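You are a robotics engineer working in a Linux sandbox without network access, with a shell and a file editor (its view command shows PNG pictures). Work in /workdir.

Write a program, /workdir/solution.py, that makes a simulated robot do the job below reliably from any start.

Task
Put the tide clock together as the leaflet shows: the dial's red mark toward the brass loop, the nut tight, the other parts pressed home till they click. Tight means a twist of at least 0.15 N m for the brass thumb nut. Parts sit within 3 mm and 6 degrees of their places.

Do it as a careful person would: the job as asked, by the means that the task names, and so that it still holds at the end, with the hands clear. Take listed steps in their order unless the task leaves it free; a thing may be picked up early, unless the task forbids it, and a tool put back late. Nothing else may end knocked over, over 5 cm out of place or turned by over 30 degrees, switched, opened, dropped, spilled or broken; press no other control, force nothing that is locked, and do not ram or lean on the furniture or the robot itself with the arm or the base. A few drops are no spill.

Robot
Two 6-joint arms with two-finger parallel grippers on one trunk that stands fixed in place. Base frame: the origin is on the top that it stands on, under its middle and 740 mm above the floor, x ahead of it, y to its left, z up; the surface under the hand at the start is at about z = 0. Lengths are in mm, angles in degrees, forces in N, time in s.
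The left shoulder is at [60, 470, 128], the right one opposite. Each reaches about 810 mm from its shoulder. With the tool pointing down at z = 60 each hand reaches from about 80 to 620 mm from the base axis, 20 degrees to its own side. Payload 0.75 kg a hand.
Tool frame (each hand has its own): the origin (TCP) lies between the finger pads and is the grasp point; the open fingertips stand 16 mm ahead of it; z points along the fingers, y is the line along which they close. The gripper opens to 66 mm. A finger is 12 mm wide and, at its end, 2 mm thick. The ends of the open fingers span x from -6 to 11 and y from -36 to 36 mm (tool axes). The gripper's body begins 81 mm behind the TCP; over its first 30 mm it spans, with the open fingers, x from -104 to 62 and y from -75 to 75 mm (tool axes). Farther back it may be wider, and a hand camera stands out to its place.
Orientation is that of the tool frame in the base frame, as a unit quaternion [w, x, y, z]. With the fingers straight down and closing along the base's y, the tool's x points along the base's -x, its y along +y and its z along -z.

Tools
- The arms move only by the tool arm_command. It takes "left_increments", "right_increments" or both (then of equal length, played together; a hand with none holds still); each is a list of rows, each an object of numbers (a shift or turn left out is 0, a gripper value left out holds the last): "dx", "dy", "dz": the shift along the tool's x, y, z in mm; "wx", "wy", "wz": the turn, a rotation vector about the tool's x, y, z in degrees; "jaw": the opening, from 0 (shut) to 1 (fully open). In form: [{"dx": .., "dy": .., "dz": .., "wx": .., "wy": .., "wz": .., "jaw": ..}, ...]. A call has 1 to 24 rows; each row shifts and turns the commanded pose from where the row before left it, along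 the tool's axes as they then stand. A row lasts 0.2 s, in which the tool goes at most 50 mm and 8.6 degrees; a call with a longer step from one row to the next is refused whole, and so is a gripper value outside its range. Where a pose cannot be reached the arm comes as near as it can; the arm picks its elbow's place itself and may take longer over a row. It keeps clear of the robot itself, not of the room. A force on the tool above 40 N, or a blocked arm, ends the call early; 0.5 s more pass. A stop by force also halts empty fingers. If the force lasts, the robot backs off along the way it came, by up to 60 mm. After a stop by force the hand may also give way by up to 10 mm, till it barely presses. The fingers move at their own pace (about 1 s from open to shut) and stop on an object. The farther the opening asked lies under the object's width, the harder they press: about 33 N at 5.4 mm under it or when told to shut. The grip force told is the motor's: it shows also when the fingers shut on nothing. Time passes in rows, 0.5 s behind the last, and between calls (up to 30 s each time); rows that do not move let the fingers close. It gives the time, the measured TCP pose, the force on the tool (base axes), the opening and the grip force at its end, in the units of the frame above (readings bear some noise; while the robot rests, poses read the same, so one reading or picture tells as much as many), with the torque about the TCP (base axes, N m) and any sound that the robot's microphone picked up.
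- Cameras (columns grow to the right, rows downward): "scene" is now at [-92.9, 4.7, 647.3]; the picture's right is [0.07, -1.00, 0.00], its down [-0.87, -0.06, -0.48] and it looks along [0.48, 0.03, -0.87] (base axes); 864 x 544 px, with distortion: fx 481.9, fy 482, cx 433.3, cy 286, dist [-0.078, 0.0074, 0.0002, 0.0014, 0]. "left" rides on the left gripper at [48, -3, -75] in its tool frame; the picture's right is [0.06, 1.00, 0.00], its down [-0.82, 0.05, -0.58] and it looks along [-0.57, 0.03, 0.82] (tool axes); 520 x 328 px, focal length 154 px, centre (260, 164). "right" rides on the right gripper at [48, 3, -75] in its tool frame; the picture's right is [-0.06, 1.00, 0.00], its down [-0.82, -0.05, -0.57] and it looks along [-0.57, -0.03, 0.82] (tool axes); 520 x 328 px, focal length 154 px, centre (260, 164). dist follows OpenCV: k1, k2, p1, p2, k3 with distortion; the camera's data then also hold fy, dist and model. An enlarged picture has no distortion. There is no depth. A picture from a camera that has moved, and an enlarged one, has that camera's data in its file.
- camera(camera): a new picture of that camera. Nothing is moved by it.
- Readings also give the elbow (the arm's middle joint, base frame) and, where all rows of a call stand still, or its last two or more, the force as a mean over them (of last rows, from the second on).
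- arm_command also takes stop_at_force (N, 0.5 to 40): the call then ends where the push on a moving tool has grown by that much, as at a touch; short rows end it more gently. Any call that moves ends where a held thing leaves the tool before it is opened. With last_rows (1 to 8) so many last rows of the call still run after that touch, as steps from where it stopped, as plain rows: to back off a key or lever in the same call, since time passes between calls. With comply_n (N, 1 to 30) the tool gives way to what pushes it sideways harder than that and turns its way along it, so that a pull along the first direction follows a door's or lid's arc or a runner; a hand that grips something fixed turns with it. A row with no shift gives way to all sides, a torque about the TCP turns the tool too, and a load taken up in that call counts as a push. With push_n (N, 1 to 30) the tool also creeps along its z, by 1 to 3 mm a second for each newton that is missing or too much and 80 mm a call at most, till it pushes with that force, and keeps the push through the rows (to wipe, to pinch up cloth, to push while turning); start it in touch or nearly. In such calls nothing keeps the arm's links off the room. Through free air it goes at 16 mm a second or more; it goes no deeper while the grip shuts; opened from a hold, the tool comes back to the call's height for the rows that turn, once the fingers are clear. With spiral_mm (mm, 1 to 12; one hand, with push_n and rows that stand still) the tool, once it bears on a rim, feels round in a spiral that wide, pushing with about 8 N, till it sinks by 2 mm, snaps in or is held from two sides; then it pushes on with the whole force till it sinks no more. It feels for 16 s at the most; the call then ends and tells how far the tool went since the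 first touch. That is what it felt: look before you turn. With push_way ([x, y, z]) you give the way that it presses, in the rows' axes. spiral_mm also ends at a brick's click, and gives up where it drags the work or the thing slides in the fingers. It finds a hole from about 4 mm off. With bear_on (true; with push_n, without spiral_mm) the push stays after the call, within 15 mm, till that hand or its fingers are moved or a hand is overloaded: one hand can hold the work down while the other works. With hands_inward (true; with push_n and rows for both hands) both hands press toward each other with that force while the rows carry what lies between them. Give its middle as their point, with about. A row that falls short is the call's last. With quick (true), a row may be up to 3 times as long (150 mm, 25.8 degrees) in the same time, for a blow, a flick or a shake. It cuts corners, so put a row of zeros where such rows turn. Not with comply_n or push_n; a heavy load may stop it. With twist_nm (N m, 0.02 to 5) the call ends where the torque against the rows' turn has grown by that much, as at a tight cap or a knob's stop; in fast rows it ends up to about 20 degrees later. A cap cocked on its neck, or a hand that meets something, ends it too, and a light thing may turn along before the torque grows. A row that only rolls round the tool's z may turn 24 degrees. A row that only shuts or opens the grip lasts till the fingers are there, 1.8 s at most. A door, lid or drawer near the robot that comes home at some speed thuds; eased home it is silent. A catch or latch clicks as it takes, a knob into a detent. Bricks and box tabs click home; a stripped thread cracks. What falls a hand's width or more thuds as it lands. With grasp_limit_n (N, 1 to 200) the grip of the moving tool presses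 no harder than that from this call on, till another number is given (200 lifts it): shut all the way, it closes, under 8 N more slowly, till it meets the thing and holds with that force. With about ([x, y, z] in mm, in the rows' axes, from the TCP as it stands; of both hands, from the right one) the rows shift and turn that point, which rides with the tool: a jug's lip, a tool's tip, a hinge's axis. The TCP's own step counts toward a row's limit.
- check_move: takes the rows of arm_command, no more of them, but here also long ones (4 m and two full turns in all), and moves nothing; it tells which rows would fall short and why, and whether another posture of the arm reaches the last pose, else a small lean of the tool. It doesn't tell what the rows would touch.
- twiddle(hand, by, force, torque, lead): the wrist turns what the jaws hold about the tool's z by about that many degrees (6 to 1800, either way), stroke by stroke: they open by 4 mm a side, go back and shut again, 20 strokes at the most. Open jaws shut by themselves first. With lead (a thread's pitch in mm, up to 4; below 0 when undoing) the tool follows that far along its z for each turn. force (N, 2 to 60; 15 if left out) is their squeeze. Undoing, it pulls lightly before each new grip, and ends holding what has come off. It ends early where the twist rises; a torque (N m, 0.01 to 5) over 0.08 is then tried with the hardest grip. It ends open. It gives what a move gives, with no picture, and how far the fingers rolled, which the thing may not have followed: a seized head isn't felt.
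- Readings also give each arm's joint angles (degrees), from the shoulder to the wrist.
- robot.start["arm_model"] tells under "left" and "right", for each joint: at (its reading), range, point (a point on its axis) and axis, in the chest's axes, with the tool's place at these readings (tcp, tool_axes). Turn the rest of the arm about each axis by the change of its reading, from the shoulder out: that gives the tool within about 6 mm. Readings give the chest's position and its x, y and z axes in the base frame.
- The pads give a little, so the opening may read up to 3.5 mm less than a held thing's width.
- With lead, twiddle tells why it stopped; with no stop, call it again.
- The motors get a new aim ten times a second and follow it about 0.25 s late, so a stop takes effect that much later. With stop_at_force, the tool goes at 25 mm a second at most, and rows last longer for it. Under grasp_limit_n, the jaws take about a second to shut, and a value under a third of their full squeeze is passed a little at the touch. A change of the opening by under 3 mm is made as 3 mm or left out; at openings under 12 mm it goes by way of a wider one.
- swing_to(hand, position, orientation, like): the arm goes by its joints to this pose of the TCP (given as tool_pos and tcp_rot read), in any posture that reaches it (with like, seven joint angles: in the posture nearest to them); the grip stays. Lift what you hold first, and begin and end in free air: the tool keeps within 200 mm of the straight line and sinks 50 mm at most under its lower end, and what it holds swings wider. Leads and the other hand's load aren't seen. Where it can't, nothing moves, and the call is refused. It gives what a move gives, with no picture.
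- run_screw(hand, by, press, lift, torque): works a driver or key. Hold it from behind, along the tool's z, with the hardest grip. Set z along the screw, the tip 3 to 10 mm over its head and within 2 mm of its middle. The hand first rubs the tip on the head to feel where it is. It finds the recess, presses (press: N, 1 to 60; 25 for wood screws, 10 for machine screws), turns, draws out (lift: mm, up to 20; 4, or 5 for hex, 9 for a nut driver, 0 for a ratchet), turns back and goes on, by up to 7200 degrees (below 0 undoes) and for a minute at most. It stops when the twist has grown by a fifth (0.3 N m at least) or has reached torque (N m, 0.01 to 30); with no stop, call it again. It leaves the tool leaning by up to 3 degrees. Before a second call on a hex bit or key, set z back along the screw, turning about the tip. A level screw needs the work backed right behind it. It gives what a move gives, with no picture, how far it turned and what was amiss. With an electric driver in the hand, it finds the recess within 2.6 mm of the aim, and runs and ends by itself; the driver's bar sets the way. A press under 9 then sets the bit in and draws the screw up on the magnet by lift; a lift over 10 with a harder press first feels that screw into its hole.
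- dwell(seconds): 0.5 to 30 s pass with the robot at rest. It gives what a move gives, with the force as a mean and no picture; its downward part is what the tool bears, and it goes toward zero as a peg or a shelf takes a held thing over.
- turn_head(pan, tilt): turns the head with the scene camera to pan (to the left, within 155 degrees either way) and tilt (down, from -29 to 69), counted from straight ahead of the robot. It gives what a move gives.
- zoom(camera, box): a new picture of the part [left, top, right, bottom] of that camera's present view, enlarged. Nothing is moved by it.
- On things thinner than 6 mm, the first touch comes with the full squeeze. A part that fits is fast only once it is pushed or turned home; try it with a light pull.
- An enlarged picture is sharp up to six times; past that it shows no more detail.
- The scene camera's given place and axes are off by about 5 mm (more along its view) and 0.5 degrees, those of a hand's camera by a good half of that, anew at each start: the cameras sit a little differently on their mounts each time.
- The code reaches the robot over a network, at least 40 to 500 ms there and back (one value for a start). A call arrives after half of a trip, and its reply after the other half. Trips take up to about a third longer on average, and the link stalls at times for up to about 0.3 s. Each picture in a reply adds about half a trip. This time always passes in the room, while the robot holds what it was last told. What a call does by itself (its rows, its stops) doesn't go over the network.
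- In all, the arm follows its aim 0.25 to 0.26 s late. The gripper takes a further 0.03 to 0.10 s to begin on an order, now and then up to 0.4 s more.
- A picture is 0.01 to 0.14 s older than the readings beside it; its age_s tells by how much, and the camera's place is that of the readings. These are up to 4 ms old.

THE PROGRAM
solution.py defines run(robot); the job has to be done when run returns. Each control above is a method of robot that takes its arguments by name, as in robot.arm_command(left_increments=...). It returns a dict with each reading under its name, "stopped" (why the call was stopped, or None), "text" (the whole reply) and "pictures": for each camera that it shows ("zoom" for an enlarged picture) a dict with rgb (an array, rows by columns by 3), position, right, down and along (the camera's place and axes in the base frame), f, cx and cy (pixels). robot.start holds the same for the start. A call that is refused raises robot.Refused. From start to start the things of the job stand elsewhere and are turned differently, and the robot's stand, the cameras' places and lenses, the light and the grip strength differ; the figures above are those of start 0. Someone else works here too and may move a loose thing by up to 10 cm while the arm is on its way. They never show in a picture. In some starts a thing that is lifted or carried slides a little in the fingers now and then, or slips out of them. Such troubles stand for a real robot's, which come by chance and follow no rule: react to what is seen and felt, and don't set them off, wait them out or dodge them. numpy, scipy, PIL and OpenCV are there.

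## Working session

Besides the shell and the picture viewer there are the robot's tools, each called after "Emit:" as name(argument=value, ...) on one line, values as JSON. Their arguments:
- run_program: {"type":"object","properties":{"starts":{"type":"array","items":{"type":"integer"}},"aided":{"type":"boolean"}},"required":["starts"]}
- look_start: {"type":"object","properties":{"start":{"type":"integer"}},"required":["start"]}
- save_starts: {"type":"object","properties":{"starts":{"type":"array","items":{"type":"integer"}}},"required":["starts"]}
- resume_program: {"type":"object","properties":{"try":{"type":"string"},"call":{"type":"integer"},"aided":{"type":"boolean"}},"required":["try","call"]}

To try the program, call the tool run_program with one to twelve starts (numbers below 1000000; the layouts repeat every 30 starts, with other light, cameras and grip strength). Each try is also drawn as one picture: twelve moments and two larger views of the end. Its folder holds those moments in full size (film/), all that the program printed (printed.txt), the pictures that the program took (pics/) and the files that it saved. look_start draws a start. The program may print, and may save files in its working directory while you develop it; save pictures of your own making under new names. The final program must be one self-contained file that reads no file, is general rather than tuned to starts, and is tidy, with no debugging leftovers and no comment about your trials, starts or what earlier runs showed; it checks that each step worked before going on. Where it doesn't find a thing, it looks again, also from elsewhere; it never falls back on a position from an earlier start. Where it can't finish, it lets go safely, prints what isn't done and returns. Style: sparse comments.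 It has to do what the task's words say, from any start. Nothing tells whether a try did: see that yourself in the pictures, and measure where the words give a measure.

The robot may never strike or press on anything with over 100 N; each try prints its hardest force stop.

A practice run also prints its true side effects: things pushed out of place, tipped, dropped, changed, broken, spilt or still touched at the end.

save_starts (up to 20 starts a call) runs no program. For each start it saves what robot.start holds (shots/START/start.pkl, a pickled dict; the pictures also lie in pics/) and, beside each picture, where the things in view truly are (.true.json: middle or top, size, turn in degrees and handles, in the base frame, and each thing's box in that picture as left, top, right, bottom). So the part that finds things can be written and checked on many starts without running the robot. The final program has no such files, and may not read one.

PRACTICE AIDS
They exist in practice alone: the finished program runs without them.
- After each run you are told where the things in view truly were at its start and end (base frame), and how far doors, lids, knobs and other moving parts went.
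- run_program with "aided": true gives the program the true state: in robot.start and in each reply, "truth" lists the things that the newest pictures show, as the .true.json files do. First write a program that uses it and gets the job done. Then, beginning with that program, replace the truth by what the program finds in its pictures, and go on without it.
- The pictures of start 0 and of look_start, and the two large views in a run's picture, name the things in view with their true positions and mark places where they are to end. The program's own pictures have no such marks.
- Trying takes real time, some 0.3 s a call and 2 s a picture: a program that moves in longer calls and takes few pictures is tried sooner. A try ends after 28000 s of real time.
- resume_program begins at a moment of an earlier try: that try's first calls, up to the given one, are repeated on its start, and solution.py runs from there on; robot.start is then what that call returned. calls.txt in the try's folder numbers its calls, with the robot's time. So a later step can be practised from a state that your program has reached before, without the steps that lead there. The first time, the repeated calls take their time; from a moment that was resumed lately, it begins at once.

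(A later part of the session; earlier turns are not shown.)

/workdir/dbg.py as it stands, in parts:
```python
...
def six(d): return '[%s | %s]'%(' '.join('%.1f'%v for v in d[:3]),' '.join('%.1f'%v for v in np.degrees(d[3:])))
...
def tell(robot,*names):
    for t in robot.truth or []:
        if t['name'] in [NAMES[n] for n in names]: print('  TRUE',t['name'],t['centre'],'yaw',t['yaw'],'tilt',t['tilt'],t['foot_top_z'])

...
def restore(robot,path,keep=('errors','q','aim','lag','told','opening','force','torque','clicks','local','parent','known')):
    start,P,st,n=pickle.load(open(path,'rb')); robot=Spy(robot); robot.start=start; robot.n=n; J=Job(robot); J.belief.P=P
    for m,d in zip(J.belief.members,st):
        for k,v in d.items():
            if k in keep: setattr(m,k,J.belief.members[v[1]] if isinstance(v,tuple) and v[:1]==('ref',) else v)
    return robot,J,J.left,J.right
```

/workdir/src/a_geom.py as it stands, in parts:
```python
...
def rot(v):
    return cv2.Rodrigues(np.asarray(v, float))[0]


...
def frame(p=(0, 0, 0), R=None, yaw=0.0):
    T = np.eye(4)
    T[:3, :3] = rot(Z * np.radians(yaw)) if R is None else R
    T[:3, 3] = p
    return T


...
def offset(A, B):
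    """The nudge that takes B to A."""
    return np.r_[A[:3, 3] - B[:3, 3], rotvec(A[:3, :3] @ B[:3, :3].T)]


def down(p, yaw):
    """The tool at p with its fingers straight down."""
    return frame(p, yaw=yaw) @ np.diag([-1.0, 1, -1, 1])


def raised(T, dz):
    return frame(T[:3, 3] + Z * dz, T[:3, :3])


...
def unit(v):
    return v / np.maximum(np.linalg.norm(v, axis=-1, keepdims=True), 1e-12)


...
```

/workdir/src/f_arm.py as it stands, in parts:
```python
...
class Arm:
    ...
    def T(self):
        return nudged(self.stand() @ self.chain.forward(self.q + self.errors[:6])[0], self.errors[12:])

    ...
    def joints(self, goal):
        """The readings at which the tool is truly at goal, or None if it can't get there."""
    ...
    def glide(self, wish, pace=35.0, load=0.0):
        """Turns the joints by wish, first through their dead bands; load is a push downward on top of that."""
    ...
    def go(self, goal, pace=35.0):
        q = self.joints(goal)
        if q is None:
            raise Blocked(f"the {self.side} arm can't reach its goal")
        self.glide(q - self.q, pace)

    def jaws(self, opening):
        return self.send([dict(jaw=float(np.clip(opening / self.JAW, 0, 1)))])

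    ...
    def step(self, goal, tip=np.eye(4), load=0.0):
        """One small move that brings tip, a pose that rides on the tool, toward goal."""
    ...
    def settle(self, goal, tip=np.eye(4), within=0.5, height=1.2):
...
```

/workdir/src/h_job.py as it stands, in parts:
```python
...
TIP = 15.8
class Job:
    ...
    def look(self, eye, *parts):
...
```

```bash
cd /workdir && cat src/f_arm.py src/g_eye.py src/h_job.py
```

```text
# ---------------------------------------------------------------- arms

class Chain:
    """The kinematics of one arm."""
    JOINTS = [0, 1, 3, 4, 5, 6]

    def __init__(self, start, side):
        model, chest = start["arm_model"][side], np.array(start["chest position"])
        self.at, self.range = (np.radians(np.array(model[k], float)[self.JOINTS]) for k in ("at", "range"))
        self.points = np.array(model["point"])[self.JOINTS] + chest
        self.axes = unit(np.array(model["axis"], float)[self.JOINTS])
        self.tool = frame(model["tcp"] + chest, Rotation.from_matrix(np.transpose(model["tool_axes"])).as_matrix())

    def forward(self, q):
        """The tool's pose and its nudge for a turn of each joint."""
        T, axes, points = np.eye(4), [], []
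        for axis, point, angle in zip(self.axes, self.points, q - self.at):
            axes.append(T[:3, :3] @ axis)
            points.append(apply(T, point))
            R = rot(axis * angle)
            T = T @ frame(point - R @ point, R)
        T = T @ self.tool
        return T, np.hstack([np.cross(axes, T[:3, 3] - points), axes]).T

    def margin(self, q):
        return min((q - self.range[:, 0]).min(), (self.range[:, 1] - q).min())

    def inverse(self, goal, q):
        """The joint angles for goal that lie nearest to q, or None."""
        for _ in range(40):
            T, J = self.forward(q)
            step = np.linalg.lstsq(J, offset(goal, T), rcond=None)[0]
            q = q + step * min(1.0, 0.3 / max(np.abs(step).max(), 1e-9))
            if np.abs(step).max() < 1e-6:
                return q
        return None


class Blocked(Exception):
    """A move that was meant to be free did not get through."""


class Arm:
    """Knows where the tool truly is, and moves it with allowance for the joints' friction."""
    PLAY = np.radians([0.22, 0.63, 0.37, 0.2, 0.2, 0.35])
    FINE = np.radians([0.04, 0.11, 0.15, 0.11, 0.15, 0.11])
    THRIFT = np.array([1.2, 0.8, 3.5, 0.6, 1.0, 1.5]) / np.radians(1)
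    STIFFNESS = np.array([3.0, 4.1, 4.1, 0.8, 1.3, 0.5]) * 1000 / np.radians(1)
    STRAY = spread(0.35, 0.3, 0.12, 0.1)
    SPAN = 598.0
    JAW = 66.0

    def __init__(self, robot, belief, side):
        self.robot, self.belief, self.side = robot, belief, side
        self.chain = Chain(robot.start, side)
        self.shoulder = frame(self.chain.points[1])
        self.sense = np.sign(self.chain.axes[5] @ self.chain.tool[:3, 2])
        # Errors of the joints' zeros, of the shoulder's pose, and what strays with the posture.
        self.errors, self.slot = np.zeros(18), belief.enrol(self, 18)
        belief.loosen(self.slot, np.r_[np.radians([0.8, 0.6, 0.6, 2.5, 2, 2.5]), spread(5, 2, 0.3, 0.01), self.STRAY])
        self.q, self.lag, self.clicks = self.chain.at, np.zeros(6), 0
        self.read(robot.start)
        self.aim = self.q

    def correct(self, d):
        self.errors += d

    def stand(self):
        return nudged(self.shoulder, self.errors[6:12]) @ inv(self.shoulder)

    def jacobian(self, origin):
        J, T = np.zeros((6, len(self.belief.P))), self.T
        Jq = self.chain.forward(self.q + self.errors[:6])[1]
        tool = about(T[:3, 3], origin)
        J[:, self.slot] = np.hstack([tool @ Jq, about(self.shoulder[:3, 3], origin), tool])
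        return J

    @property
    def T(self):
        return nudged(self.stand() @ self.chain.forward(self.q + self.errors[:6])[0], self.errors[12:])

    @property
    def twist(self):
        """How far the last joint has rolled the tool about its z."""
        return self.sense * np.degrees(self.q[5])

    def joints(self, goal):
        """The readings at which the tool is truly at goal, or None if it can't get there."""
        goal = inv(self.stand()) @ nudged(goal, -self.errors[12:])
        wrist = apply(goal, (0, 0, -200)) - self.shoulder[:3, 3]
        if np.linalg.norm(wrist) > self.SPAN:
            return None
        q = np.array([self.chain.axes[0, 2] * np.arctan2(wrist[1], wrist[0]), 0.3, 1.3, 0, np.pi - 1.6, 0])
        T, J = self.chain.forward(q)
        q[5] = offset(goal, T)[3:] @ J[3:, 5]
        q = self.chain.inverse(goal, q)
        if q is None:
            return None
        q = wrap(q - self.errors[:6], 2 * np.pi)
        return q if self.chain.margin(q) > np.radians(2) else None

    def read(self, reply):
        w, x, y, z = reply[self.side + "_tcp_rot"]
        self.told = frame(reply[self.side + "_tool_pos"], Rotation.from_quat([x, y, z, w]).as_matrix())
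        self.opening = reply[self.side + "_grip_width"]
        self.force, self.torque = np.array(reply[self.side + "_force"]), np.array(reply[self.side + "_ft_torque"])
        self.clicks += any(line.startswith("heard") and ("snap" in line or "click" in line) for line in reply["text"].split("\n"))
        self.follow(self.told, np.radians(reply[self.side + "_joint angles"])[Chain.JOINTS])

    def follow(self, told, guess):
        q = self.chain.inverse(told, guess)
        q = guess if q is None else q
        keep = np.exp(-np.linalg.norm(q - self.q) / 0.6)
        self.errors[12:] *= keep
        self.belief.loosen(slice(self.slot.stop - 6, self.slot.stop), self.STRAY * np.sqrt(1 - keep ** 2), keep)
        self.q = q

    def send(self, rows, **options):
        for i in range(0, len(rows), 24):
            reply = self.robot.arm_command(**{self.side + "_increments": rows[i:i + 24]}, **options)
            self.read(reply)
            if reply["stopped"]:
                break
        if reply["stopped"]:
            self.aim = self.q
        return reply

    def rows(self, path):
        """Rows along a list of commanded poses, rounded as the robot rounds them."""
        T, rows = self.chain.forward(self.aim)[0], []
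        for goal in path:
            step = inv(T) @ goal
            shift, turn = np.round(step[:3, 3], 1), np.round(np.degrees(rotvec(step[:3, :3])), 2)
            rows.append(row(*shift, *turn))
            T = T @ frame(shift, rot(np.radians(turn)))
        return rows, T

    def path(self, start, wish, pace):
        """Poses from the joint angles start on, in an arc round the shoulder."""
        hub = self.shoulder[:3, 3]
        a, b = (self.chain.forward(q)[0][:3, 3] - hub for q in (start, start + wish))
        turn = np.degrees(np.abs(wish[[1, 2, 4]].sum()) + np.abs(wish[[0, 3, 5]]).sum())
        n = int(np.ceil(max(1.2 * np.linalg.norm(b - a) / pace, turn / 8, 1)))
        ends = np.array([(np.hypot(*p[:2]), np.arctan2(p[1], p[0]), p[2]) for p in (a, b)])
        poses = []
        for s in np.linspace(0, 1, n + 1):
            r, angle, z = (1 - s) * ends[0] + s * ends[1]
            poses.append(frame(hub + (r * np.cos(angle), r * np.sin(angle), z), self.chain.forward(start + s * wish)[0][:3, :3]))
        return poses

    def glide(self, wish, pace=35.0, load=0.0):
        """Turns the joints by wish, first through their dead bands; load is a push downward on top of that."""
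        before = self.q
        start = self.q - self.lag + self.PLAY * np.tanh(wish / self.FINE)
        start -= self.chain.forward(self.q)[1][2] * load / self.STIFFNESS
        path = self.path(start, wish, pace)
        rows, end = self.rows(path)
        self.aim = start + wish + np.linalg.lstsq(self.chain.forward(start + wish)[1], offset(end, path[-1]), rcond=None)[0]
        if self.send(rows + [row()])["stopped"]:
            raise Blocked(f"the {self.side} arm was stopped on its way")
        if not load and self.force[2] < 4:
            way = np.sign(wish) * ((self.q - before) * np.sign(wish) > np.radians(0.08)) * (np.abs(wish) > self.FINE)
            off = self.q - self.aim
            self.lag += 0.8 * (np.where(way, off + way * self.PLAY, np.clip(self.lag, off - self.PLAY, off + self.PLAY)) - self.lag)

    def go(self, goal, pace=35.0):
        q = self.joints(goal)
        if q is None:
            raise Blocked(f"the {self.side} arm can't reach its goal")
        self.glide(q - self.q, pace)

    def jaws(self, opening):
        return self.send([dict(jaw=float(np.clip(opening / self.JAW, 0, 1)))])

    def roll(self, angle, pace=24.0, **options):
        """Turns the tool about its z alone."""
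        n = int(np.ceil(abs(angle) / pace))
        each = round(angle / n, 2)
        self.aim = self.aim + np.radians(n * each) * self.sense * np.eye(6)[5]
        return self.send([row(wz=each)] * n, **options)

    def step(self, goal, tip=np.eye(4), load=0.0):
        """One small move that brings tip, a pose that rides on the tool, toward goal."""
        here = self.T @ tip
        miss = offset(goal, here)
        far = np.linalg.norm(miss[3:]) > np.radians(1.5) or np.linalg.norm(miss[:3]) > 5
        scale = spread(0.5, 1.0, 0.5 if far else 1.5, 0.5)
        A = about(self.T[:3, 3], here[:3, 3]) @ self.chain.forward(self.q)[1] / scale[:, None]
        thrift = np.diag((self.THRIFT * (0.2 if far else 1)) ** 2)
        self.glide(np.linalg.solve(A.T @ A + thrift, A.T @ (miss / scale)), 10.0, load)

    def settle(self, goal, tip=np.eye(4), within=0.5, height=1.2):
        for n in range(16):
            miss = offset(goal, self.T @ tip)
            if np.hypot(*miss[:2]) < within + 0.03 * n and abs(miss[2]) < height and np.linalg.norm(miss[3:]) < np.radians(1.5):
                return True
            self.step(goal, tip)
        return False


def row(dx=0.0, dy=0.0, dz=0.0, wx=0.0, wy=0.0, wz=0.0):
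    return dict(dx=float(dx), dy=float(dy), dz=float(dz), wx=float(wx), wy=float(wy), wz=float(wz))


# ---------------------------------------------------------------- looking

class Part(Body):
    """A part of the clock.

    pinch: where the fingertips hold it; width: across them; period: the turn that maps it onto
    itself (0 if round); seat: its place in the case; entry: how far over that it can first catch.
    """

    def __init__(self, belief, name, shape, radius, height, width, pinch, period, seat=(0, 0, 0), entry=0.0, foot=0.0):
        super().__init__(belief, frame(), spread(1, 1, 1, 1))
        self.name, self.shape, self.radius, self.height, self.foot = name, shape, radius, height, foot
        self.width, self.pinch, self.period, self.seat, self.entry = width, pinch, period, frame(seat), entry
        self.known = False

    def lay(self, T, xy, yaw):
        """Takes the part to lie on the table at about T."""
        self.put(frame((*T[:2, 3], self.foot), yaw=yaw_of(T)), spread(xy, 0.15, 0.05, yaw if self.period else 0.01))
        self.known = True

    def hull(self):
        a = np.linspace(0, 2 * np.pi, 16, endpoint=False)
        return apply(self.T, [(self.radius * np.cos(t), self.radius * np.sin(t), z - self.foot)
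                              for t in a for z in (0, self.height)])


class Eye(Body):
    """A camera, on the head or on an arm."""

    def __init__(self, robot, belief, name, arm=None):
        self.robot, self.name, self.arm = robot, name, arm
        self.whole = View(robot.start["pictures"][name])
        if arm:
            super().__init__(belief, inv(arm.told) @ self.whole.T, spread(2.5, 3.5, 0.3, 0.3), arm)
        else:
            super().__init__(belief, self.whole.T, spread(5, 6, 0.6, 0.6))

    def zoom(self, P, margin):
        """An enlarged picture of the points P, or None if they are out of sight."""
        self.whole.T = self.T
        P = P[apply(inv(self.T), P)[:, 2] > 25]
        if not len(P):
            return None
        uv, size = self.whole.project(P), np.array([self.whole.w, self.whole.h])
        pad = margin * self.whole.scale(P.mean(0))
        lo, hi = np.maximum(uv.min(0) - pad, 0), np.minimum(uv.max(0) + pad, size)
        if (hi - lo).min() < 4:
            return None
        half = size / 2 * np.clip(((hi - lo) / size).max(), 1 / 6, 1)
        middle = np.clip((lo + hi) / 2, half, size - half)
        box = [float(v) for v in (*(middle - half), *(middle + half))]
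        return View(self.robot.zoom(camera=self.name, box=box)["pictures"]["zoom"], self.T)

    def find_fingers(self):
        """Learns from the open fingers where the camera truly sits on the hand."""
        arm, shape = self.arm, finger_shape(self.arm.opening)
        view = self.zoom(apply(arm.T, [(0, -36, 16), (0, 36, 16), (14, 0, -15), (-12, 0, -15)]), 10)
        found = fit(view, shape, arm.T, arm.T, self.belief.doubt(arm, self), radii=(6, 4, 3, 2, 1.4, 1, 0.6))
        if found.support > 0.6:
            self.belief.learn(arm, self, found)
        return found.support > 0.6


# ---------------------------------------------------------------- the job

TIP = 15.8


class Job:
    def __init__(self, robot):
        self.robot, self.belief = robot, Belief()
        self.left, self.right = (Arm(robot, self.belief, side) for side in ("left", "right"))
        for arm in (self.left, self.right):
            arm.eye = Eye(robot, self.belief, arm.side, arm)
        self.scene = Eye(robot, self.belief, "scene")
        self.case = Part(self.belief, "case", case_shape(), 115, 41, 10.6, (0, 79.7, 18), 360)
        self.cell = Part(self.belief, "cell", cell_shape(), 27, 14, 13.6, (0, 0, -4), 360, (0, 50.5, 19.6), 15, 7)
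        self.movement = Part(self.belief, "movement", movement_shape(), 38, 47, 53.5, (0, 0, 5), 90, (0, 0, 11.4), 7)
        self.dial = Part(self.belief, "dial", dial_shape(), 73, 12, 23.7, (0, 0, 5), 360, (0, 0, 28.4), 30)
        self.nut = Part(self.belief, "nut", nut_shape(), 14, 8, 27, (0, 0, 1.5), 0, (0, 0, 40.4), 18)
        self.hand = Part(self.belief, "hand", hand_shape(), 59, 12, 14.9, (0, 0, 3), 360, (0, 0, 49), 9)
        self.rim = Part(self.belief, "rim", rim_shape(), 86, 18, 12, (0, 80, 7), 0, (0, 0, 35.5), 6)
        self.parts = [self.case, self.cell, self.movement, self.dial, self.nut, self.hand, self.rim]

    def picture(self, eye, parts, margin=6.0):
        view = eye.zoom(np.vstack([p.hull() for p in parts]), margin)
        if view:
            for arm in (self.left, self.right):
                held = [p.width for p in self.parts if p.parent is arm]
                if eye.arm in (None, arm):
                    for hull in finger_hulls(max([arm.opening] + held)):
                        view.blank(apply(arm.T, hull))
        return view

    def measure(self, eye, view, part, reach=0.0):
        """Fits a part in a view, up to reach from where it is expected."""
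        view.T = eye.T
        cov = self.belief.doubt(part, eye)
        others = [(p.shape, p.T) for p in self.parts if p is not part and p.known]
        doubt = 3 * np.sqrt(cov[0, 0] + cov[1, 1])
        T = part.T
        if max(reach, doubt) > 2.5:
            turn = np.degrees(np.sqrt(cov[5, 5]))
            T = search(view, part.shape, T, max(reach, doubt), np.arange(-2, 3) * turn if part.period and turn > 1 else [0], others)[0]
        return fit(view, part.shape, T, part.T, cov, others, (3, 2, 1.4, 1, 0.6))

    def look(self, eye, *parts):
        view = self.picture(eye, parts, 6 + 2 * np.sqrt(np.trace(self.belief.doubt(parts[0], eye)[:3, :3])))
        seen = []
        for part in parts:
            found = self.measure(eye, view, part) if view else Fit(part.T)
            good = found.support > 0.5 and self.belief.surprise(part, eye, found) < 40
            self.note(eye, view, part, found, good)
            if good:
                self.belief.learn(part, eye, found)
            seen.append(good)
        return all(seen)
```

```bash
cd /workdir && cat dbg.py h9.py e10.py build.py
```

```text
import pickle
np.set_printoptions(precision=2,suppress=True,linewidth=200)
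NAMES=dict(case='tide clock case',dial='tide dial',cell='clock cell',movement='clock movement',nut='brass thumb nut',hand='red clock hand',rim='blue clock rim')
def true_pose(things,name):
    t=[t for t in things if t['name']==NAMES[name]]
    if not t: return None
    t=t[0]; T=frame((t['centre'][0],t['centre'][1],t['foot_top_z'][0]),yaw=t['yaw'])
    return T@frame((0,{'case':-15,'hand':-19}.get(name,0),0))
def six(d): return '[%s | %s]'%(' '.join('%.1f'%v for v in d[:3]),' '.join('%.1f'%v for v in np.degrees(d[3:])))
COUNT=[0]
def _note(self,eye,view,part,found,good):
    COUNT[0]+=1
    print('  look',COUNT[0],eye.name,part.name,'sup %.2f n %d chi %.0f'%(found.support,found.count,self.belief.surprise(part,eye,found) if found.count else 0),six(offset(found.T,part.T)),'' if good else 'BAD')
    if view is None: return
    im=view.rgb.astype(np.uint8).copy(); im[view.mask>0]=im[view.mask>0]*.8+[0,40,40]
    P,uv,n,k,_=view.outline(part.shape,found.T,[(p.shape,p.T) for p in self.parts if p is not part and p.known])
    if len(P):
        d,w=view.edges(uv,n,k,max(2,0.6*view.scale(found.T[:3,3])))
        for p,dd,ww in zip(uv,d,w): cv2.circle(im,(int(round(p[0]*16)),int(round(p[1]*16))),18,(0,255,0) if ww>.15 and abs(dd)<1.5 else (255,0,255),-1,cv2.LINE_AA,4)
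    cv2.putText(im,'%d %s %.2f'%(COUNT[0],part.name,found.support),(4,16),0,.55,(255,255,0) if good else (255,0,0),2)
    cv2.imwrite('L%03d.jpg'%COUNT[0],im[...,::-1])
Job.note=_note
KNOWN=('stops so far','time_s','left_','right_','chest','head pan','left joints','right joints')
def extra(r): return ' / '.join(l for l in r['text'].split('\n') if l and not l.startswith(KNOWN))
class Spy:
    def __init__(s,r): s.r=r; s.start=r.start; s.Refused=r.Refused; s.truth=r.start.get('truth'); s.n=0
    def __getattr__(s,k):
        def f(**kw):
            o=getattr(s.r,k)(**kw); s.n+=1
            if k in('zoom','camera'): s.truth=o.get('truth')
            elif extra(o) and k!='check_move': print('  >>',s.n,k,extra(o)[:300])
            return o
        return f
def tell(robot,*names):
    for t in robot.truth or []:
        if t['name'] in [NAMES[n] for n in names]: print('  TRUE',t['name'],t['centre'],'yaw',t['yaw'],'tilt',t['tilt'],t['foot_top_z'])

def save(J,tag):
    nm={id(m):i for i,m in enumerate(J.belief.members)}
    st=[{k:(('ref',nm[id(v)]) if id(v) in nm else v) for k,v in m.__dict__.items() if k not in('robot','belief','chain','whole','shape')} for m in J.belief.members]
    pickle.dump((J.robot.start,J.belief.P,st,J.robot.n),open('ck_%s.pkl'%tag,'wb')); print('CHECKPOINT',tag,'call',J.robot.n)
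def restore(robot,path,keep=('errors','q','aim','lag','told','opening','force','torque','clicks','local','parent','known')):
    start,P,st,n=pickle.load(open(path,'rb')); robot=Spy(robot); robot.start=start; robot.n=n; J=Job(robot); J.belief.P=P
    for m,d in zip(J.belief.members,st):
        for k,v in d.items():
            if k in keep: setattr(m,k,J.belief.members[v[1]] if isinstance(v,tuple) and v[:1]==('ref',) else v)
    return robot,J,J.left,J.right
def refind(J,p):
    J.robot.camera(camera='scene'); T=true_pose(J.robot.truth,p.name)
    if T is not None and np.hypot(*(T-p.T)[:2,3])>8: print('MOVED',p.name); p.lay(T,3,3); return True
def begin(robot):
    robot=Spy(robot); J=Job(robot); L,R=J.left,J.right
    for p in J.parts: p.lay(true_pose(robot.start['truth'],p.name),3,3)
    for a in (L,R): print('fingers',a.eye.find_fingers(),a.eye.local[:3,3])
    R.go(down((200,-300,280),0)); L.go(down((260,360,280),0))
    for p in (J.case,J.dial,J.rim): J.look(J.scene,p)
    c=J.case.T[:3,3]
    for yaw,d in ((0,(-20,30,130)),(-120,(-30,20,110)),(80,(-10,10,105))):
        L.go(down(c+d,yaw)); J.look(L.eye,J.case)
    print(np.degrees(L.errors[:6]))
    return robot,J,L,R
def state(L,part,goal,tag): print(tag,'miss',six(offset(part.T,goal)),'F',L.force,'w',L.opening)
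def grip(part,yaw,lean=0,x=3.0):
    return frame(yaw=yaw)@down(np.add(part.pinch,Z*5*abs(np.sin(np.radians(lean)))),0)@frame(R=rot(Y*np.radians(lean)))@frame((-x,0,-TIP))
def pick(J,L,part,G):
    for k in range(2):
        L.go(raised(L.T,max(0,105-L.T[2,3]))); g=part.T@G; L.go(raised(g,105-g[2,3])); L.go(raised(g,55))
        if J.look(L.eye,part) or not refind(J,part): break
    L.jaws(min(66,part.width+16)); L.go(raised(part.T@G,18)); J.look(L.eye,part)
    L.go(raised(part.T@G,5),10); L.step(raised(part.T@G,2)); ok=L.settle(part.T@G,within=0.7); print('at grip',ok,six(offset(L.T,part.T@G)),L.force)
    r=L.jaws(0); print('grip',L.opening,r[L.side+'_grasp_force'],six(offset(L.T,part.T@G)))
    g=inv(L.T)@part.T; g[1,3]=inv(G)[1,3]; part.put(g,spread(1,1,2,2 if part.period else .01),L)
    L.go(raised(L.T,25),10); J.look(L.eye,part); print('in hand',six(offset(part.local,inv(G))))
    L.go(raised(L.T,100-L.T[2,3]))
def over(J,L,part,goal,hs):
    for h in hs:
        L.go(raised(goal(),h)@inv(part.local),20); J.look(L.eye,J.case); J.belief.loosen(part.slot,spread(.3,.3,.4,.4)); J.look(L.eye,part)
def insert(J,L,part,goal,loads=(5,10,15,20,25)):
    n=J.robot.n; print(L.settle(raised(goal(),part.entry+2),part.local),J.robot.n-n); state(L,part,goal(),'hover')
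    stuck=0; c=L.clicks
    for i in range(30):
        h=offset(part.T,goal())[2]; L.step(raised(goal(),h-2.5),part.local); state(L,part,goal(),'down')
        stuck=stuck+1 if L.force[2]>4 and h-offset(part.T,goal())[2]<.5 else 0
        if stuck>=2 or L.clicks>c: break
    J.look(L.eye,part); tell(J.robot,part.name,'case')
    for f in loads:
        L.step(raised(part.T,-1),part.local,f); state(L,part,goal(),'load %d'%f)
        if L.clicks>c: break
    J.look(L.eye,part); tell(J.robot,part.name,'case')
def release(J,L,part):
    L.glide(np.zeros(6)); state(L,part,part.T,'relaxed')
    T=part.T; L.jaws(min(66,part.width+6)); part.put(inv(J.case.T)@T,spread(1,1,2,2),J.case)
    L.go(raised(L.T,15),5);L.go(raised(L.T,40),20); L.jaws(66); J.look(L.eye,J.case,part); tell(J.robot,part.name,'case'); print('seat',six(offset(part.local,part.seat)))
def run(robot):
    robot,J,L,R=restore(robot,'/workdir/runs/022_start0/ck_rim_done.pkl')
    R.go(raised(R.T,20)); R.go(down((200,-300,280),0)); c=J.case.T[:3,3]
    L.go(down(c+(-40,60,130),-30)); J.look(L.eye,J.rim); print(six(offset(J.rim.local,J.rim.seat)))
    for opening,angs in ((64,(125,)),(0,(125,215,35,-55))):
      L.jaws(opening)
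      for ang in angs:
        u=np.array([np.cos(np.radians(ang)),np.sin(np.radians(ang)),0]); r=np.sqrt(80**2-(opening/2+1)**2)
        g=down(J.rim.T[:3,3]+u*r+Z*(18+TIP),(ang+180+90+60)%180-90-60)@frame(-X*3)
        if L.joints(raised(g,20)) is None: print('unreachable',ang); continue
        L.go(raised(g,20)); L.go(raised(g,6),10); L.settle(raised(g,2))
        for h in (0,-2): L.step(raised(g,h)); print(six(offset(L.T,g)),L.force)
        for f in (5,10,15,20,25,30):
            L.step(raised(L.T,-.5),load=f); print(ang,f,six(offset(L.T,g)),L.force); robot.camera(camera='left'); tell(robot,'rim')
        L.glide(np.zeros(6)); L.go(raised(L.T,22),10); robot.camera(camera='left'); tell(robot,'rim','case')
        if L.clicks>J.__dict__.setdefault('c0',1): pass
import sys,glob
s=''.join(open(f).read() for f in sorted(glob.glob('/workdir/src/*.py')))
for f in sys.argv[1:]: s+='\n\n'+open(f).read()
open('/workdir/solution.py','w').write(s); compile(s,'s','exec')
```

```bash
cd /workdir && ls runs runs/023_start0 && cat runs/023_start0/printed.txt | tail -80
```

```text
runs:
002_start1
003_start0
004_start0
005_start0
006_start0
006_start1
007_start0
008_start0
009_start0
009_start1
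009_start2
010_start0
011_start0
012_start0
013_start0
014_start0
015_start0
016_start0
017_start0
018_start0
019_start0
020_start0
021_start0
022_start0
023_start0

runs/023_start0:
L001.jpg
calls.txt
film
film.png
pics
printed.txt
solution.py
  look 1 left rim sup 0.90 n 143 chi 9 [-0.6 1.3 0.2 | -0.2 -0.2 0.0] 
[-0.2 -0.1 1.2 | 0.2 -0.1 99.6]
[0.1 0.4 1.4 | 0.6 0.1 -0.1] [-0.3  1.1  1.5]
[0.2 0.4 0.2 | 0.5 0.3 0.1] [-1.9  3.2  4.8]
125 5 [0.3 0.3 0.0 | 0.6 0.3 0.1] [-0.8  0.2  7.8]
  TRUE blue clock rim [358.0, 69.0, 47.0] yaw -77.0 tilt 1 [36.0, 57.0]
125 10 [-0.1 0.5 -0.7 | 0.6 0.3 0.1] [-0.7  0.8 11.6]
  TRUE blue clock rim [358.0, 69.0, 47.0] yaw -77.0 tilt 1 [35.0, 58.0]
125 15 [-0.1 0.5 -0.8 | 0.6 0.3 0.1] [ 0.2 -0.3 17.2]
  TRUE blue clock rim [358.0, 69.0, 47.0] yaw -77.0 tilt 1 [35.0, 58.0]
125 20 [0.0 0.5 -0.8 | 0.6 0.3 0.1] [ 0.1  1.1 22.6]
  TRUE blue clock rim [358.0, 69.0, 47.0] yaw -77.0 tilt 1 [35.0, 58.0]
125 25 [0.0 0.4 -0.9 | 0.5 0.2 0.1] [ 0.9  1.1 28.6]
  TRUE blue clock rim [358.0, 69.0, 46.0] yaw -77.0 tilt 1 [36.0, 56.0]
125 30 [0.0 0.3 -1.0 | 0.5 0.2 0.1] [-0.8  2.5 31.9]
  TRUE blue clock rim [358.0, 69.0, 46.0] yaw -77.0 tilt 1 [36.0, 56.0]
  TRUE tide clock case [372.0, 66.0, 21.0] yaw -100.0 tilt 0 [0.0, 41.0]
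  TRUE blue clock rim [358.0, 69.0, 46.0] yaw -77.0 tilt 0 [37.0, 55.0]
[-0.1 0.7 0.0 | -0.3 -0.0 -0.1] [-0.3  0.8  1.7]
[0.4 0.1 -0.5 | -0.5 -0.1 -0.1] [-0.8  2.7  6.1]
125 5 [0.1 0.3 -0.9 | -0.5 -0.1 -0.2] [0.  0.1 7.1]
  TRUE blue clock rim [358.0, 69.0, 48.0] yaw -77.0 tilt 2 [35.0, 61.0]
125 10 [0.1 0.3 -1.0 | -0.5 -0.1 -0.2] [-0.4 -0.3 11.8]
  TRUE blue clock rim [358.0, 69.0, 48.0] yaw -77.0 tilt 2 [35.0, 60.0]
125 15 [0.2 0.3 -0.8 | -0.6 -0.2 -0.2] [-0.4 -0.6 19.2]
  TRUE blue clock rim [358.0, 69.0, 47.0] yaw -77.0 tilt 1 [35.0, 58.0]
125 20 [0.2 0.3 -0.8 | -0.6 -0.2 -0.2] [-0.4  1.7 21.2]
  TRUE blue clock rim [358.0, 69.0, 47.0] yaw -77.0 tilt 1 [35.0, 59.0]
125 25 [0.2 0.3 -0.8 | -0.6 -0.2 -0.2] [ 0.3 -1.  28.4]
  TRUE blue clock rim [358.0, 69.0, 47.0] yaw -77.0 tilt 1 [35.0, 58.0]
125 30 [0.2 0.3 -0.9 | -0.7 -0.0 -0.2] [ 1.1  0.1 30.8]
  TRUE blue clock rim [358.0, 69.0, 47.0] yaw -77.0 tilt 1 [35.0, 58.0]
  TRUE tide clock case [372.0, 66.0, 21.0] yaw -100.0 tilt 0 [0.0, 41.0]
  TRUE blue clock rim [357.0, 69.0, 46.0] yaw -77.0 tilt 0 [37.0, 55.0]
[0.0 0.6 0.0 | 0.2 0.1 -0.1] [-1.3  2.3  2.2]
[0.4 -1.1 -0.2 | -0.0 -0.1 -0.1] [-0.1 -0.1  2.8]
215 5 [0.3 -0.9 -0.7 | -0.1 0.0 -0.1] [-0.9  1.8  4.7]
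  TRUE blue clock rim [358.0, 69.0, 48.0] yaw -77.0 tilt 2 [35.0, 61.0]
215 10 [0.4 -0.6 -1.0 | 0.0 0.1 -0.1] [-0.5  0.8 11.8]
  TRUE blue clock rim [358.0, 69.0, 47.0] yaw -77.0 tilt 1 [35.0, 58.0]
215 15 [0.3 -0.6 -1.0 | -0.1 0.0 -0.1] [ 0.1 -1.4 17.5]
  TRUE blue clock rim [358.0, 69.0, 47.0] yaw -77.0 tilt 1 [35.0, 58.0]
215 20 [0.3 -0.6 -1.1 | 0.0 0.1 -0.1] [ 0.1  0.4 23.5]
  TRUE blue clock rim [358.0, 69.0, 47.0] yaw -77.0 tilt 1 [35.0, 58.0]
215 25 [0.3 -0.6 -1.1 | 0.0 0.1 0.0] [-1.7  2.1 28.2]
  TRUE blue clock rim [358.0, 69.0, 47.0] yaw -77.0 tilt 1 [35.0, 58.0]
215 30 [0.3 -0.6 -1.1 | 0.0 0.1 -0.1] [-1.9  4.3 31.6]
  TRUE blue clock rim [358.0, 69.0, 47.0] yaw -77.0 tilt 1 [35.0, 58.0]
  TRUE tide clock case [372.0, 66.0, 21.0] yaw -100.0 tilt 0 [0.0, 41.0]
  TRUE blue clock rim [357.0, 69.0, 46.0] yaw -77.0 tilt 0 [37.0, 55.0]
[-0.2 0.1 1.2 | 0.1 0.5 -0.2] [-0.3  0.4  0.4]
[0.0 0.2 0.2 | 0.2 0.6 -0.2] [-1.3  1.2  1.6]
35 5 [0.2 0.5 -0.4 | 0.5 0.6 -0.3] [-2.3  2.6  5.1]
  TRUE blue clock rim [357.0, 69.0, 48.0] yaw -77.0 tilt 2 [35.0, 61.0]
35 10 [0.2 0.5 -0.6 | 0.5 0.6 -0.4] [-1.2  1.6 11.1]
  TRUE blue clock rim [357.0, 69.0, 48.0] yaw -77.0 tilt 2 [35.0, 60.0]
35 15 [0.3 0.2 -0.8 | 0.5 0.8 -0.3] [-1.1  1.4 17.1]
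  TRUE blue clock rim [357.0, 69.0, 47.0] yaw -77.0 tilt 1 [35.0, 58.0]
35 20 [0.4 0.1 -0.8 | 1.0 1.3 -0.3] [-3.6  3.5 21.5]
  TRUE blue clock rim [357.0, 69.0, 47.0] yaw -77.0 tilt 1 [35.0, 58.0]
35 25 [0.5 0.1 -0.9 | 1.1 1.3 -0.4] [-3.3  4.4 26.6]
  TRUE blue clock rim [357.0, 69.0, 47.0] yaw -77.0 tilt 1 [35.0, 58.0]
35 30 [0.5 -0.0 -0.9 | 1.2 1.4 -0.6] [-3.7  3.7 32. ]
  TRUE blue clock rim [357.0, 69.0, 47.0] yaw -77.0 tilt 1 [35.0, 58.0]
  TRUE tide clock case [372.0, 66.0, 21.0] yaw -100.0 tilt 0 [0.0, 41.0]
  TRUE blue clock rim [357.0, 69.0, 46.0] yaw -76.0 tilt 0 [37.0, 55.0]
unreachable -55
```

View /workdir/start0/pics/000_scene.png

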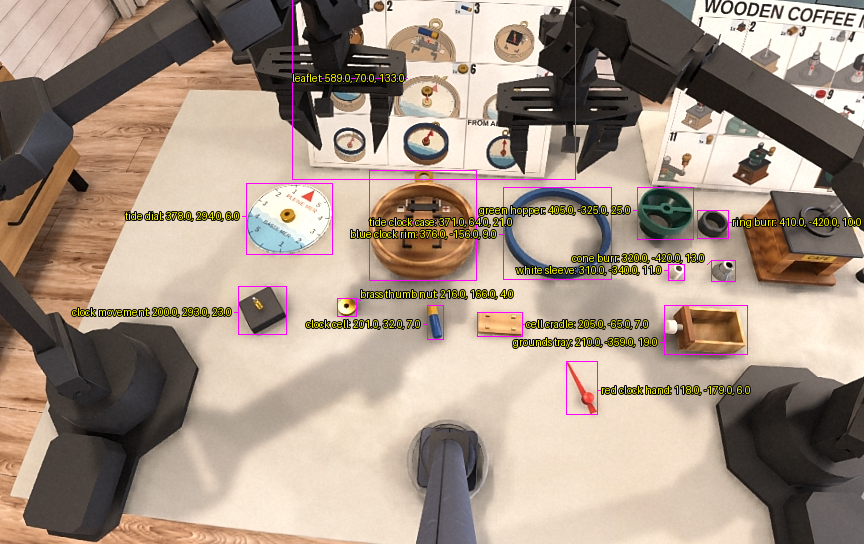

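```bash
cd /workdir && cat > e10.py <<'EOF'
def run(robot):
    robot,J,L,R=restore(robot,'/workdir/runs/022_start0/ck_rim_done.pkl')
    R.go(raised(R.T,30)); c=J.rim.T[:3,3]
    u=unit((R.shoulder[:3,3]-c)*[1,1,0])
    G={}
    for A,d in ((R,u),(L,-u)):
        best=None
        for lean in (10,15,20,25,30):
            yaw=np.degrees(np.arctan2(-d[1],-d[0]))
            for s in (1,-1):
              g=frame(c+d*80+Z*18,yaw=yaw)@frame(R=rot(Y*np.radians(-lean)))@down((0,0,0),0 if s>0 else 180)@frame((-3,0,-TIP))
              q=A.joints(raised(g,25))
              print(A.side,lean,s,None if q is None else np.degrees(q))
              if q is not None and A.joints(g) is not None and best is None and abs(q[5])<2.6: best=g
        G[A]=best
    for A in (R,L):
        A.go(raised(G[A],45)); J.look(A.eye,J.rim); A.jaws(0)
        A.go(raised(G[A],8),10); A.settle(raised(G[A],3))
    for A in (R,L):
        for h in (0,-1): A.step(raised(G[A],h)); print(A.side,six(offset(A.T,G[A])),A.force)
    c0=L.clicks+R.clicks
    for f in (4,7,10,13,16,20,24,28):
        for A in (R,L):
            A.step(raised(A.T,-.5),load=f); print(A.side,f,six(offset(A.T,G[A])),A.force); robot.camera(camera='left'); tell(robot,'rim')
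        if L.clicks+R.clicks>c0: break
    for A in (R,L): A.glide(np.zeros(6))
    for A in (R,L): A.go(raised(A.T,30),10)
    robot.camera(camera='left'); tell(robot,'rim','case','hand','dial','nut')
    J.look(L.eye,J.rim,J.case); print(six(offset(J.rim.local,J.rim.seat)))
EOF
python3 build.py dbg.py h9.py e10.py
```

```text
(no output)
```

Emit:
resume_program(try="022_start0", call=455, aided=true)

```text
start 0: the program ran to its end; ended at 703 s after 70 calls; force stops 0; side effects: none; picture: runs/024_start0/film.png
truly, at the start (base frame, mm): tide clock case middle [371.0, 64.0, 21.0], turned -87.0 degrees; tide dial middle [378.0, 294.0, 6.0], turned -119.0 degrees; clock cell middle [201.0, 32.0, 7.0], turned 15.0 degrees; clock movement middle [200.0, 293.0, 23.0], turned 37.0 degrees; brass thumb nut middle [216.0, 166.0, 4.0], turned -1.0 degrees; red clock hand middle [118.0, -179.0, 6.0], turned -65.0 degrees; blue clock rim middle [376.0, -156.0, 9.0], turned -80.0 degrees; cell cradle middle [205.0, -65.0, 7.0], turned -90.0 degrees; green hopper middle [405.0, -325.0, 25.0], turned -90.0 degrees; white sleeve middle [310.0, -340.0, 11.0], turned -90.0 degrees; leaflet middle [589.0, 70.0, 133.0], turned -90.0 degrees; grounds tray middle [210.0, -359.0, 19.0], turned -180.0 degrees; cone burr middle [320.0, -420.0, 13.0], turned -90.0 degrees; ring burr middle [410.0, -420.0, 10.0], turned -90.0 degrees
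truly, at the end (base frame, mm): tide clock case middle [373.0, 66.0, 21.0], turned -100.0 degrees; tide dial middle [358.0, 68.0, 35.0], turned -99.0 degrees; brass thumb nut middle [359.0, 69.0, 45.0], turned -36.0 degrees; red clock hand middle [377.0, 65.0, 57.0], turned -100.0 degrees; blue clock rim middle [358.0, 68.0, 46.0], turned -76.0 degrees; cell cradle middle [205.0, -65.0, 7.0], turned -90.0 degrees; leaflet middle [589.0, 70.0, 133.0], turned -90.0 degrees; green hopper middle [405.0, -325.0, 25.0], turned -90.0 degrees; white sleeve middle [310.0, -340.0, 11.0], turned -90.0 degrees; grounds tray middle [210.0, -359.0, 19.0], turned -180.0 degrees; cone burr middle [320.0, -420.0, 13.0], turned -90.0 degrees; ring burr middle [410.0, -420.0, 10.0], turned -90.0 degrees
 6 [30.0, 74.0]
left 4 [-1.9 -15.3 26.4 | -2.5 -0.5 -0.8] [-3.5  7.2  4.6]
  TRUE blue clock rim [358.0, 68.0, 49.0] yaw -77.0 tilt 3 [34.0, 63.0]
right 7 [1.0 -1.3 -0.6 | -0.8 0.3 -0.2] [-0.7 -2.7 10.2]
  TRUE blue clock rim [358.0, 68.0, 48.0] yaw -77.0 tilt 2 [34.0, 63.0]
left 7 [-2.4 -14.9 26.6 | -2.3 0.1 -0.8] [-2.   3.3  5.8]
  TRUE blue clock rim [358.0, 68.0, 48.0] yaw -77.0 tilt 2 [34.0, 63.0]
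right 10 [1.1 -1.3 -0.7 | -0.8 0.3 -0.2] [-2.4 -5.5 12.7]
  TRUE blue clock rim [358.0, 68.0, 48.0] yaw -77.0 tilt 2 [34.0, 62.0]
left 10 [-3.4 -14.2 26.5 | -1.9 0.7 -0.7] [-3.6  5.4  9.4]
  TRUE blue clock rim [358.0, 68.0, 49.0] yaw -77.0 tilt 3 [34.0, 63.0]
right 13 [1.2 -1.7 -0.9 | -1.0 0.4 -0.3] [-4.1 -7.  18.2]
  TRUE blue clock rim [358.0, 68.0, 49.0] yaw -77.0 tilt 3 [34.0, 64.0]
left 13 [-4.0 -13.8 26.1 | -1.7 1.4 -0.9] [-3.1  4.2 10.6]
  TRUE blue clock rim [358.0, 68.0, 49.0] yaw -77.0 tilt 3 [33.0, 65.0]
right 16 [0.9 -3.8 -2.0 | -1.6 0.6 -0.3] [-4.2 -8.3 19.7]
  TRUE blue clock rim [358.0, 66.0, 52.0] yaw -77.0 tilt 6 [31.0, 72.0]
left 16 [-5.5 -14.4 23.5 | -1.5 2.3 -0.9] [-2.1  2.3 12.9]
  TRUE blue clock rim [358.0, 65.0, 52.0] yaw -77.0 tilt 6 [31.0, 74.0]
right 20 [1.1 -4.3 -2.2 | -1.8 0.9 -0.4] [-2.7 -7.  21.8]
  TRUE blue clock rim [358.0, 65.0, 52.0] yaw -77.0 tilt 6 [30.0, 74.0]
left 20 [-5.6 -13.9 23.0 | -1.5 2.9 -1.1] [-3.7  5.3 17.9]
  TRUE blue clock rim [358.0, 65.0, 52.0] yaw -77.0 tilt 6 [30.0, 75.0]
right 24 [0.8 -4.7 -2.6 | -2.2 1.1 -0.4] [-3.1 -7.1 26.9]
  TRUE blue clock rim [357.0, 65.0, 53.0] yaw -77.0 tilt 7 [30.0, 76.0]
left 24 [-6.4 -14.0 21.7 | -1.7 3.5 -1.2] [-3.2  4.6 21. ]
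  TRUE blue clock rim [358.0, 65.0, 53.0] yaw -77.0 tilt 7 [30.0, 75.0]
right 28 [0.2 -6.0 -3.0 | -2.7 1.5 -0.5] [-2.5 -7.1 29.7]
  TRUE blue clock rim [357.0, 63.0, 54.0] yaw -77.0 tilt 8 [29.0, 80.0]
left 28 [-7.1 -14.0 20.2 | -1.6 4.4 -1.5] [-3.1  4.4 24.4]
  TRUE blue clock rim [357.0, 63.0, 54.0] yaw -77.0 tilt 8 [29.0, 80.0]
  TRUE tide clock case [373.0, 66.0, 21.0] yaw -100.0 tilt 0 [0.0, 41.0]
  TRUE tide dial [358.0, 68.0, 35.0] yaw -99.0 tilt 0 [29.0, 41.0]
  TRUE brass thumb nut [359.0, 69.0, 45.0] yaw -36.0 tilt 0 [41.0, 49.0]
  TRUE red clock hand [377.0, 65.0, 57.0] yaw -100.0 tilt 0 [51.0, 63.0]
  TRUE blue clock rim [358.0, 68.0, 46.0] yaw -76.0 tilt 0 [37.0, 55.0]
  look 3 left rim sup 0.89 n 75 chi 7 [0.9 -0.4 -0.4 | -0.0 -0.1 0.0] 
  look 4 left case sup 0.59 n 73 chi 1 [0.1 0.0 0.1 | -0.0 -0.0 0.0] 
[0.2 0.3 1.4 | 0.0 0.1 99.6]
```

```bash
cd /workdir && head -60 runs/024_start0/printed.txt
```

```text
right 10 1 [59.63 31.51 69.71  2.68 70.52  2.47]
right 10 -1 None
right 15 1 [59.61 27.88 76.57  2.78 62.28  2.38]
right 15 -1 None
right 20 1 [59.58 24.71 82.88  2.9  54.15  2.26]
right 20 -1 None
right 25 1 [59.55 21.96 88.73  3.07 46.05  2.1 ]
right 25 -1 None
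right 30 1 [59.52 19.62 94.19  3.32 37.93  1.86]
right 30 -1 None
left 10 1 [ 41.37  24.41  81.93   7.97  72.25 -79.59]
left 10 -1 [40.64 24.23 82.45  8.1  72.04 99.59]
left 15 1 [ 39.14  23.99  83.37  13.34  71.16 -83.71]
left 15 -1 [38.41 23.89 83.85 13.49 70.98 95.43]
left 20 1 [ 36.92  23.83  84.71  18.8   70.5  -88.01]
left 20 -1 [36.2  23.82 85.16 18.95 70.34 91.12]
left 25 1 [ 34.75  23.94  85.95  24.28  70.27 -92.4 ]
left 25 -1 [34.05 24.01 86.37 24.43 70.14 86.71]
left 30 1 [ 32.64  24.3   87.08  29.71  70.48 -96.81]
left 30 -1 [31.97 24.45 87.46 29.86 70.38 82.29]
  look 1 right rim sup 0.99 n 123 chi 3 [0.3 0.1 0.7 | -0.1 -0.0 -0.0] 
  look 2 left rim sup 0.91 n 128 chi 3 [-0.2 0.2 0.7 | -0.1 0.1 -0.0] 
right [0.2 -2.4 -1.2 | -0.8 0.2 -0.2] [ 0.1 -0.6  6.5]
right [0.1 -2.8 -1.4 | -1.0 0.1 -0.1] [-2.5 -3.8  0.9]
left [-2.4 -16.3 25.8 | -3.1 -0.7 -0.8] [-1.3 -0.8 18.1]
left [-1.9 -16.6 25.3 | -3.1 -0.7 -0.6] [-1.5 -0.7 21.4]
right 4 [0.3 -4.6 -2.3 | -1.6 0.5 -0.2] [-2.  -5.5  5.9]
  TRUE blue clock rim [357.0, 65.0, 52.0] yaw -77.0 tilt 6 [30.0, 74.0]
left 4 [-1.9 -15.3 26.4 | -2.5 -0.5 -0.8] [-3.5  7.2  4.6]
  TRUE blue clock rim [358.0, 68.0, 49.0] yaw -77.0 tilt 3 [34.0, 63.0]
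right 7 [1.0 -1.3 -0.6 | -0.8 0.3 -0.2] [-0.7 -2.7 10.2]
  TRUE blue clock rim [358.0, 68.0, 48.0] yaw -77.0 tilt 2 [34.0, 63.0]
left 7 [-2.4 -14.9 26.6 | -2.3 0.1 -0.8] [-2.   3.3  5.8]
  TRUE blue clock rim [358.0, 68.0, 48.0] yaw -77.0 tilt 2 [34.0, 63.0]
right 10 [1.1 -1.3 -0.7 | -0.8 0.3 -0.2] [-2.4 -5.5 12.7]
  TRUE blue clock rim [358.0, 68.0, 48.0] yaw -77.0 tilt 2 [34.0, 62.0]
left 10 [-3.4 -14.2 26.5 | -1.9 0.7 -0.7] [-3.6  5.4  9.4]
  TRUE blue clock rim [358.0, 68.0, 49.0] yaw -77.0 tilt 3 [34.0, 63.0]
right 13 [1.2 -1.7 -0.9 | -1.0 0.4 -0.3] [-4.1 -7.  18.2]
  TRUE blue clock rim [358.0, 68.0, 49.0] yaw -77.0 tilt 3 [34.0, 64.0]
left 13 [-4.0 -13.8 26.1 | -1.7 1.4 -0.9] [-3.1  4.2 10.6]
  TRUE blue clock rim [358.0, 68.0, 49.0] yaw -77.0 tilt 3 [33.0, 65.0]
right 16 [0.9 -3.8 -2.0 | -1.6 0.6 -0.3] [-4.2 -8.3 19.7]
  TRUE blue clock rim [358.0, 66.0, 52.0] yaw -77.0 tilt 6 [31.0, 72.0]
left 16 [-5.5 -14.4 23.5 | -1.5 2.3 -0.9] [-2.1  2.3 12.9]
  TRUE blue clock rim [358.0, 65.0, 52.0] yaw -77.0 tilt 6 [31.0, 74.0]
right 20 [1.1 -4.3 -2.2 | -1.8 0.9 -0.4] [-2.7 -7.  21.8]
  TRUE blue clock rim [358.0, 65.0, 52.0] yaw -77.0 tilt 6 [30.0, 74.0]
left 20 [-5.6 -13.9 23.0 | -1.5 2.9 -1.1] [-3.7  5.3 17.9]
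  TRUE blue clock rim [358.0, 65.0, 52.0] yaw -77.0 tilt 6 [30.0, 75.0]
right 24 [0.8 -4.7 -2.6 | -2.2 1.1 -0.4] [-3.1 -7.1 26.9]
  TRUE blue clock rim [357.0, 65.0, 53.0] yaw -77.0 tilt 7 [30.0, 76.0]
left 24 [-6.4 -14.0 21.7 | -1.7 3.5 -1.2] [-3.2  4.6 21. ]
  TRUE blue clock rim [358.0, 65.0, 53.0] yaw -77.0 tilt 7 [30.0, 75.0]
right 28 [0.2 -6.0 -3.0 | -2.7 1.5 -0.5] [-2.5 -7.1 29.7]
  TRUE blue clock rim [357.0, 63.0, 54.0] yaw -77.0 tilt 8 [29.0, 80.0]
left 28 [-7.1 -14.0 20.2 | -1.6 4.4 -1.5] [-3.1  4.4 24.4]
  TRUE blue clock rim [357.0, 63.0, 54.0] yaw -77.0 tilt 8 [29.0, 80.0]
  TRUE tide clock case [373.0, 66.0, 21.0] yaw -100.0 tilt 0 [0.0, 41.0]
  TRUE tide dial [358.0, 68.0, 35.0] yaw -99.0 tilt 0 [29.0, 41.0]
```

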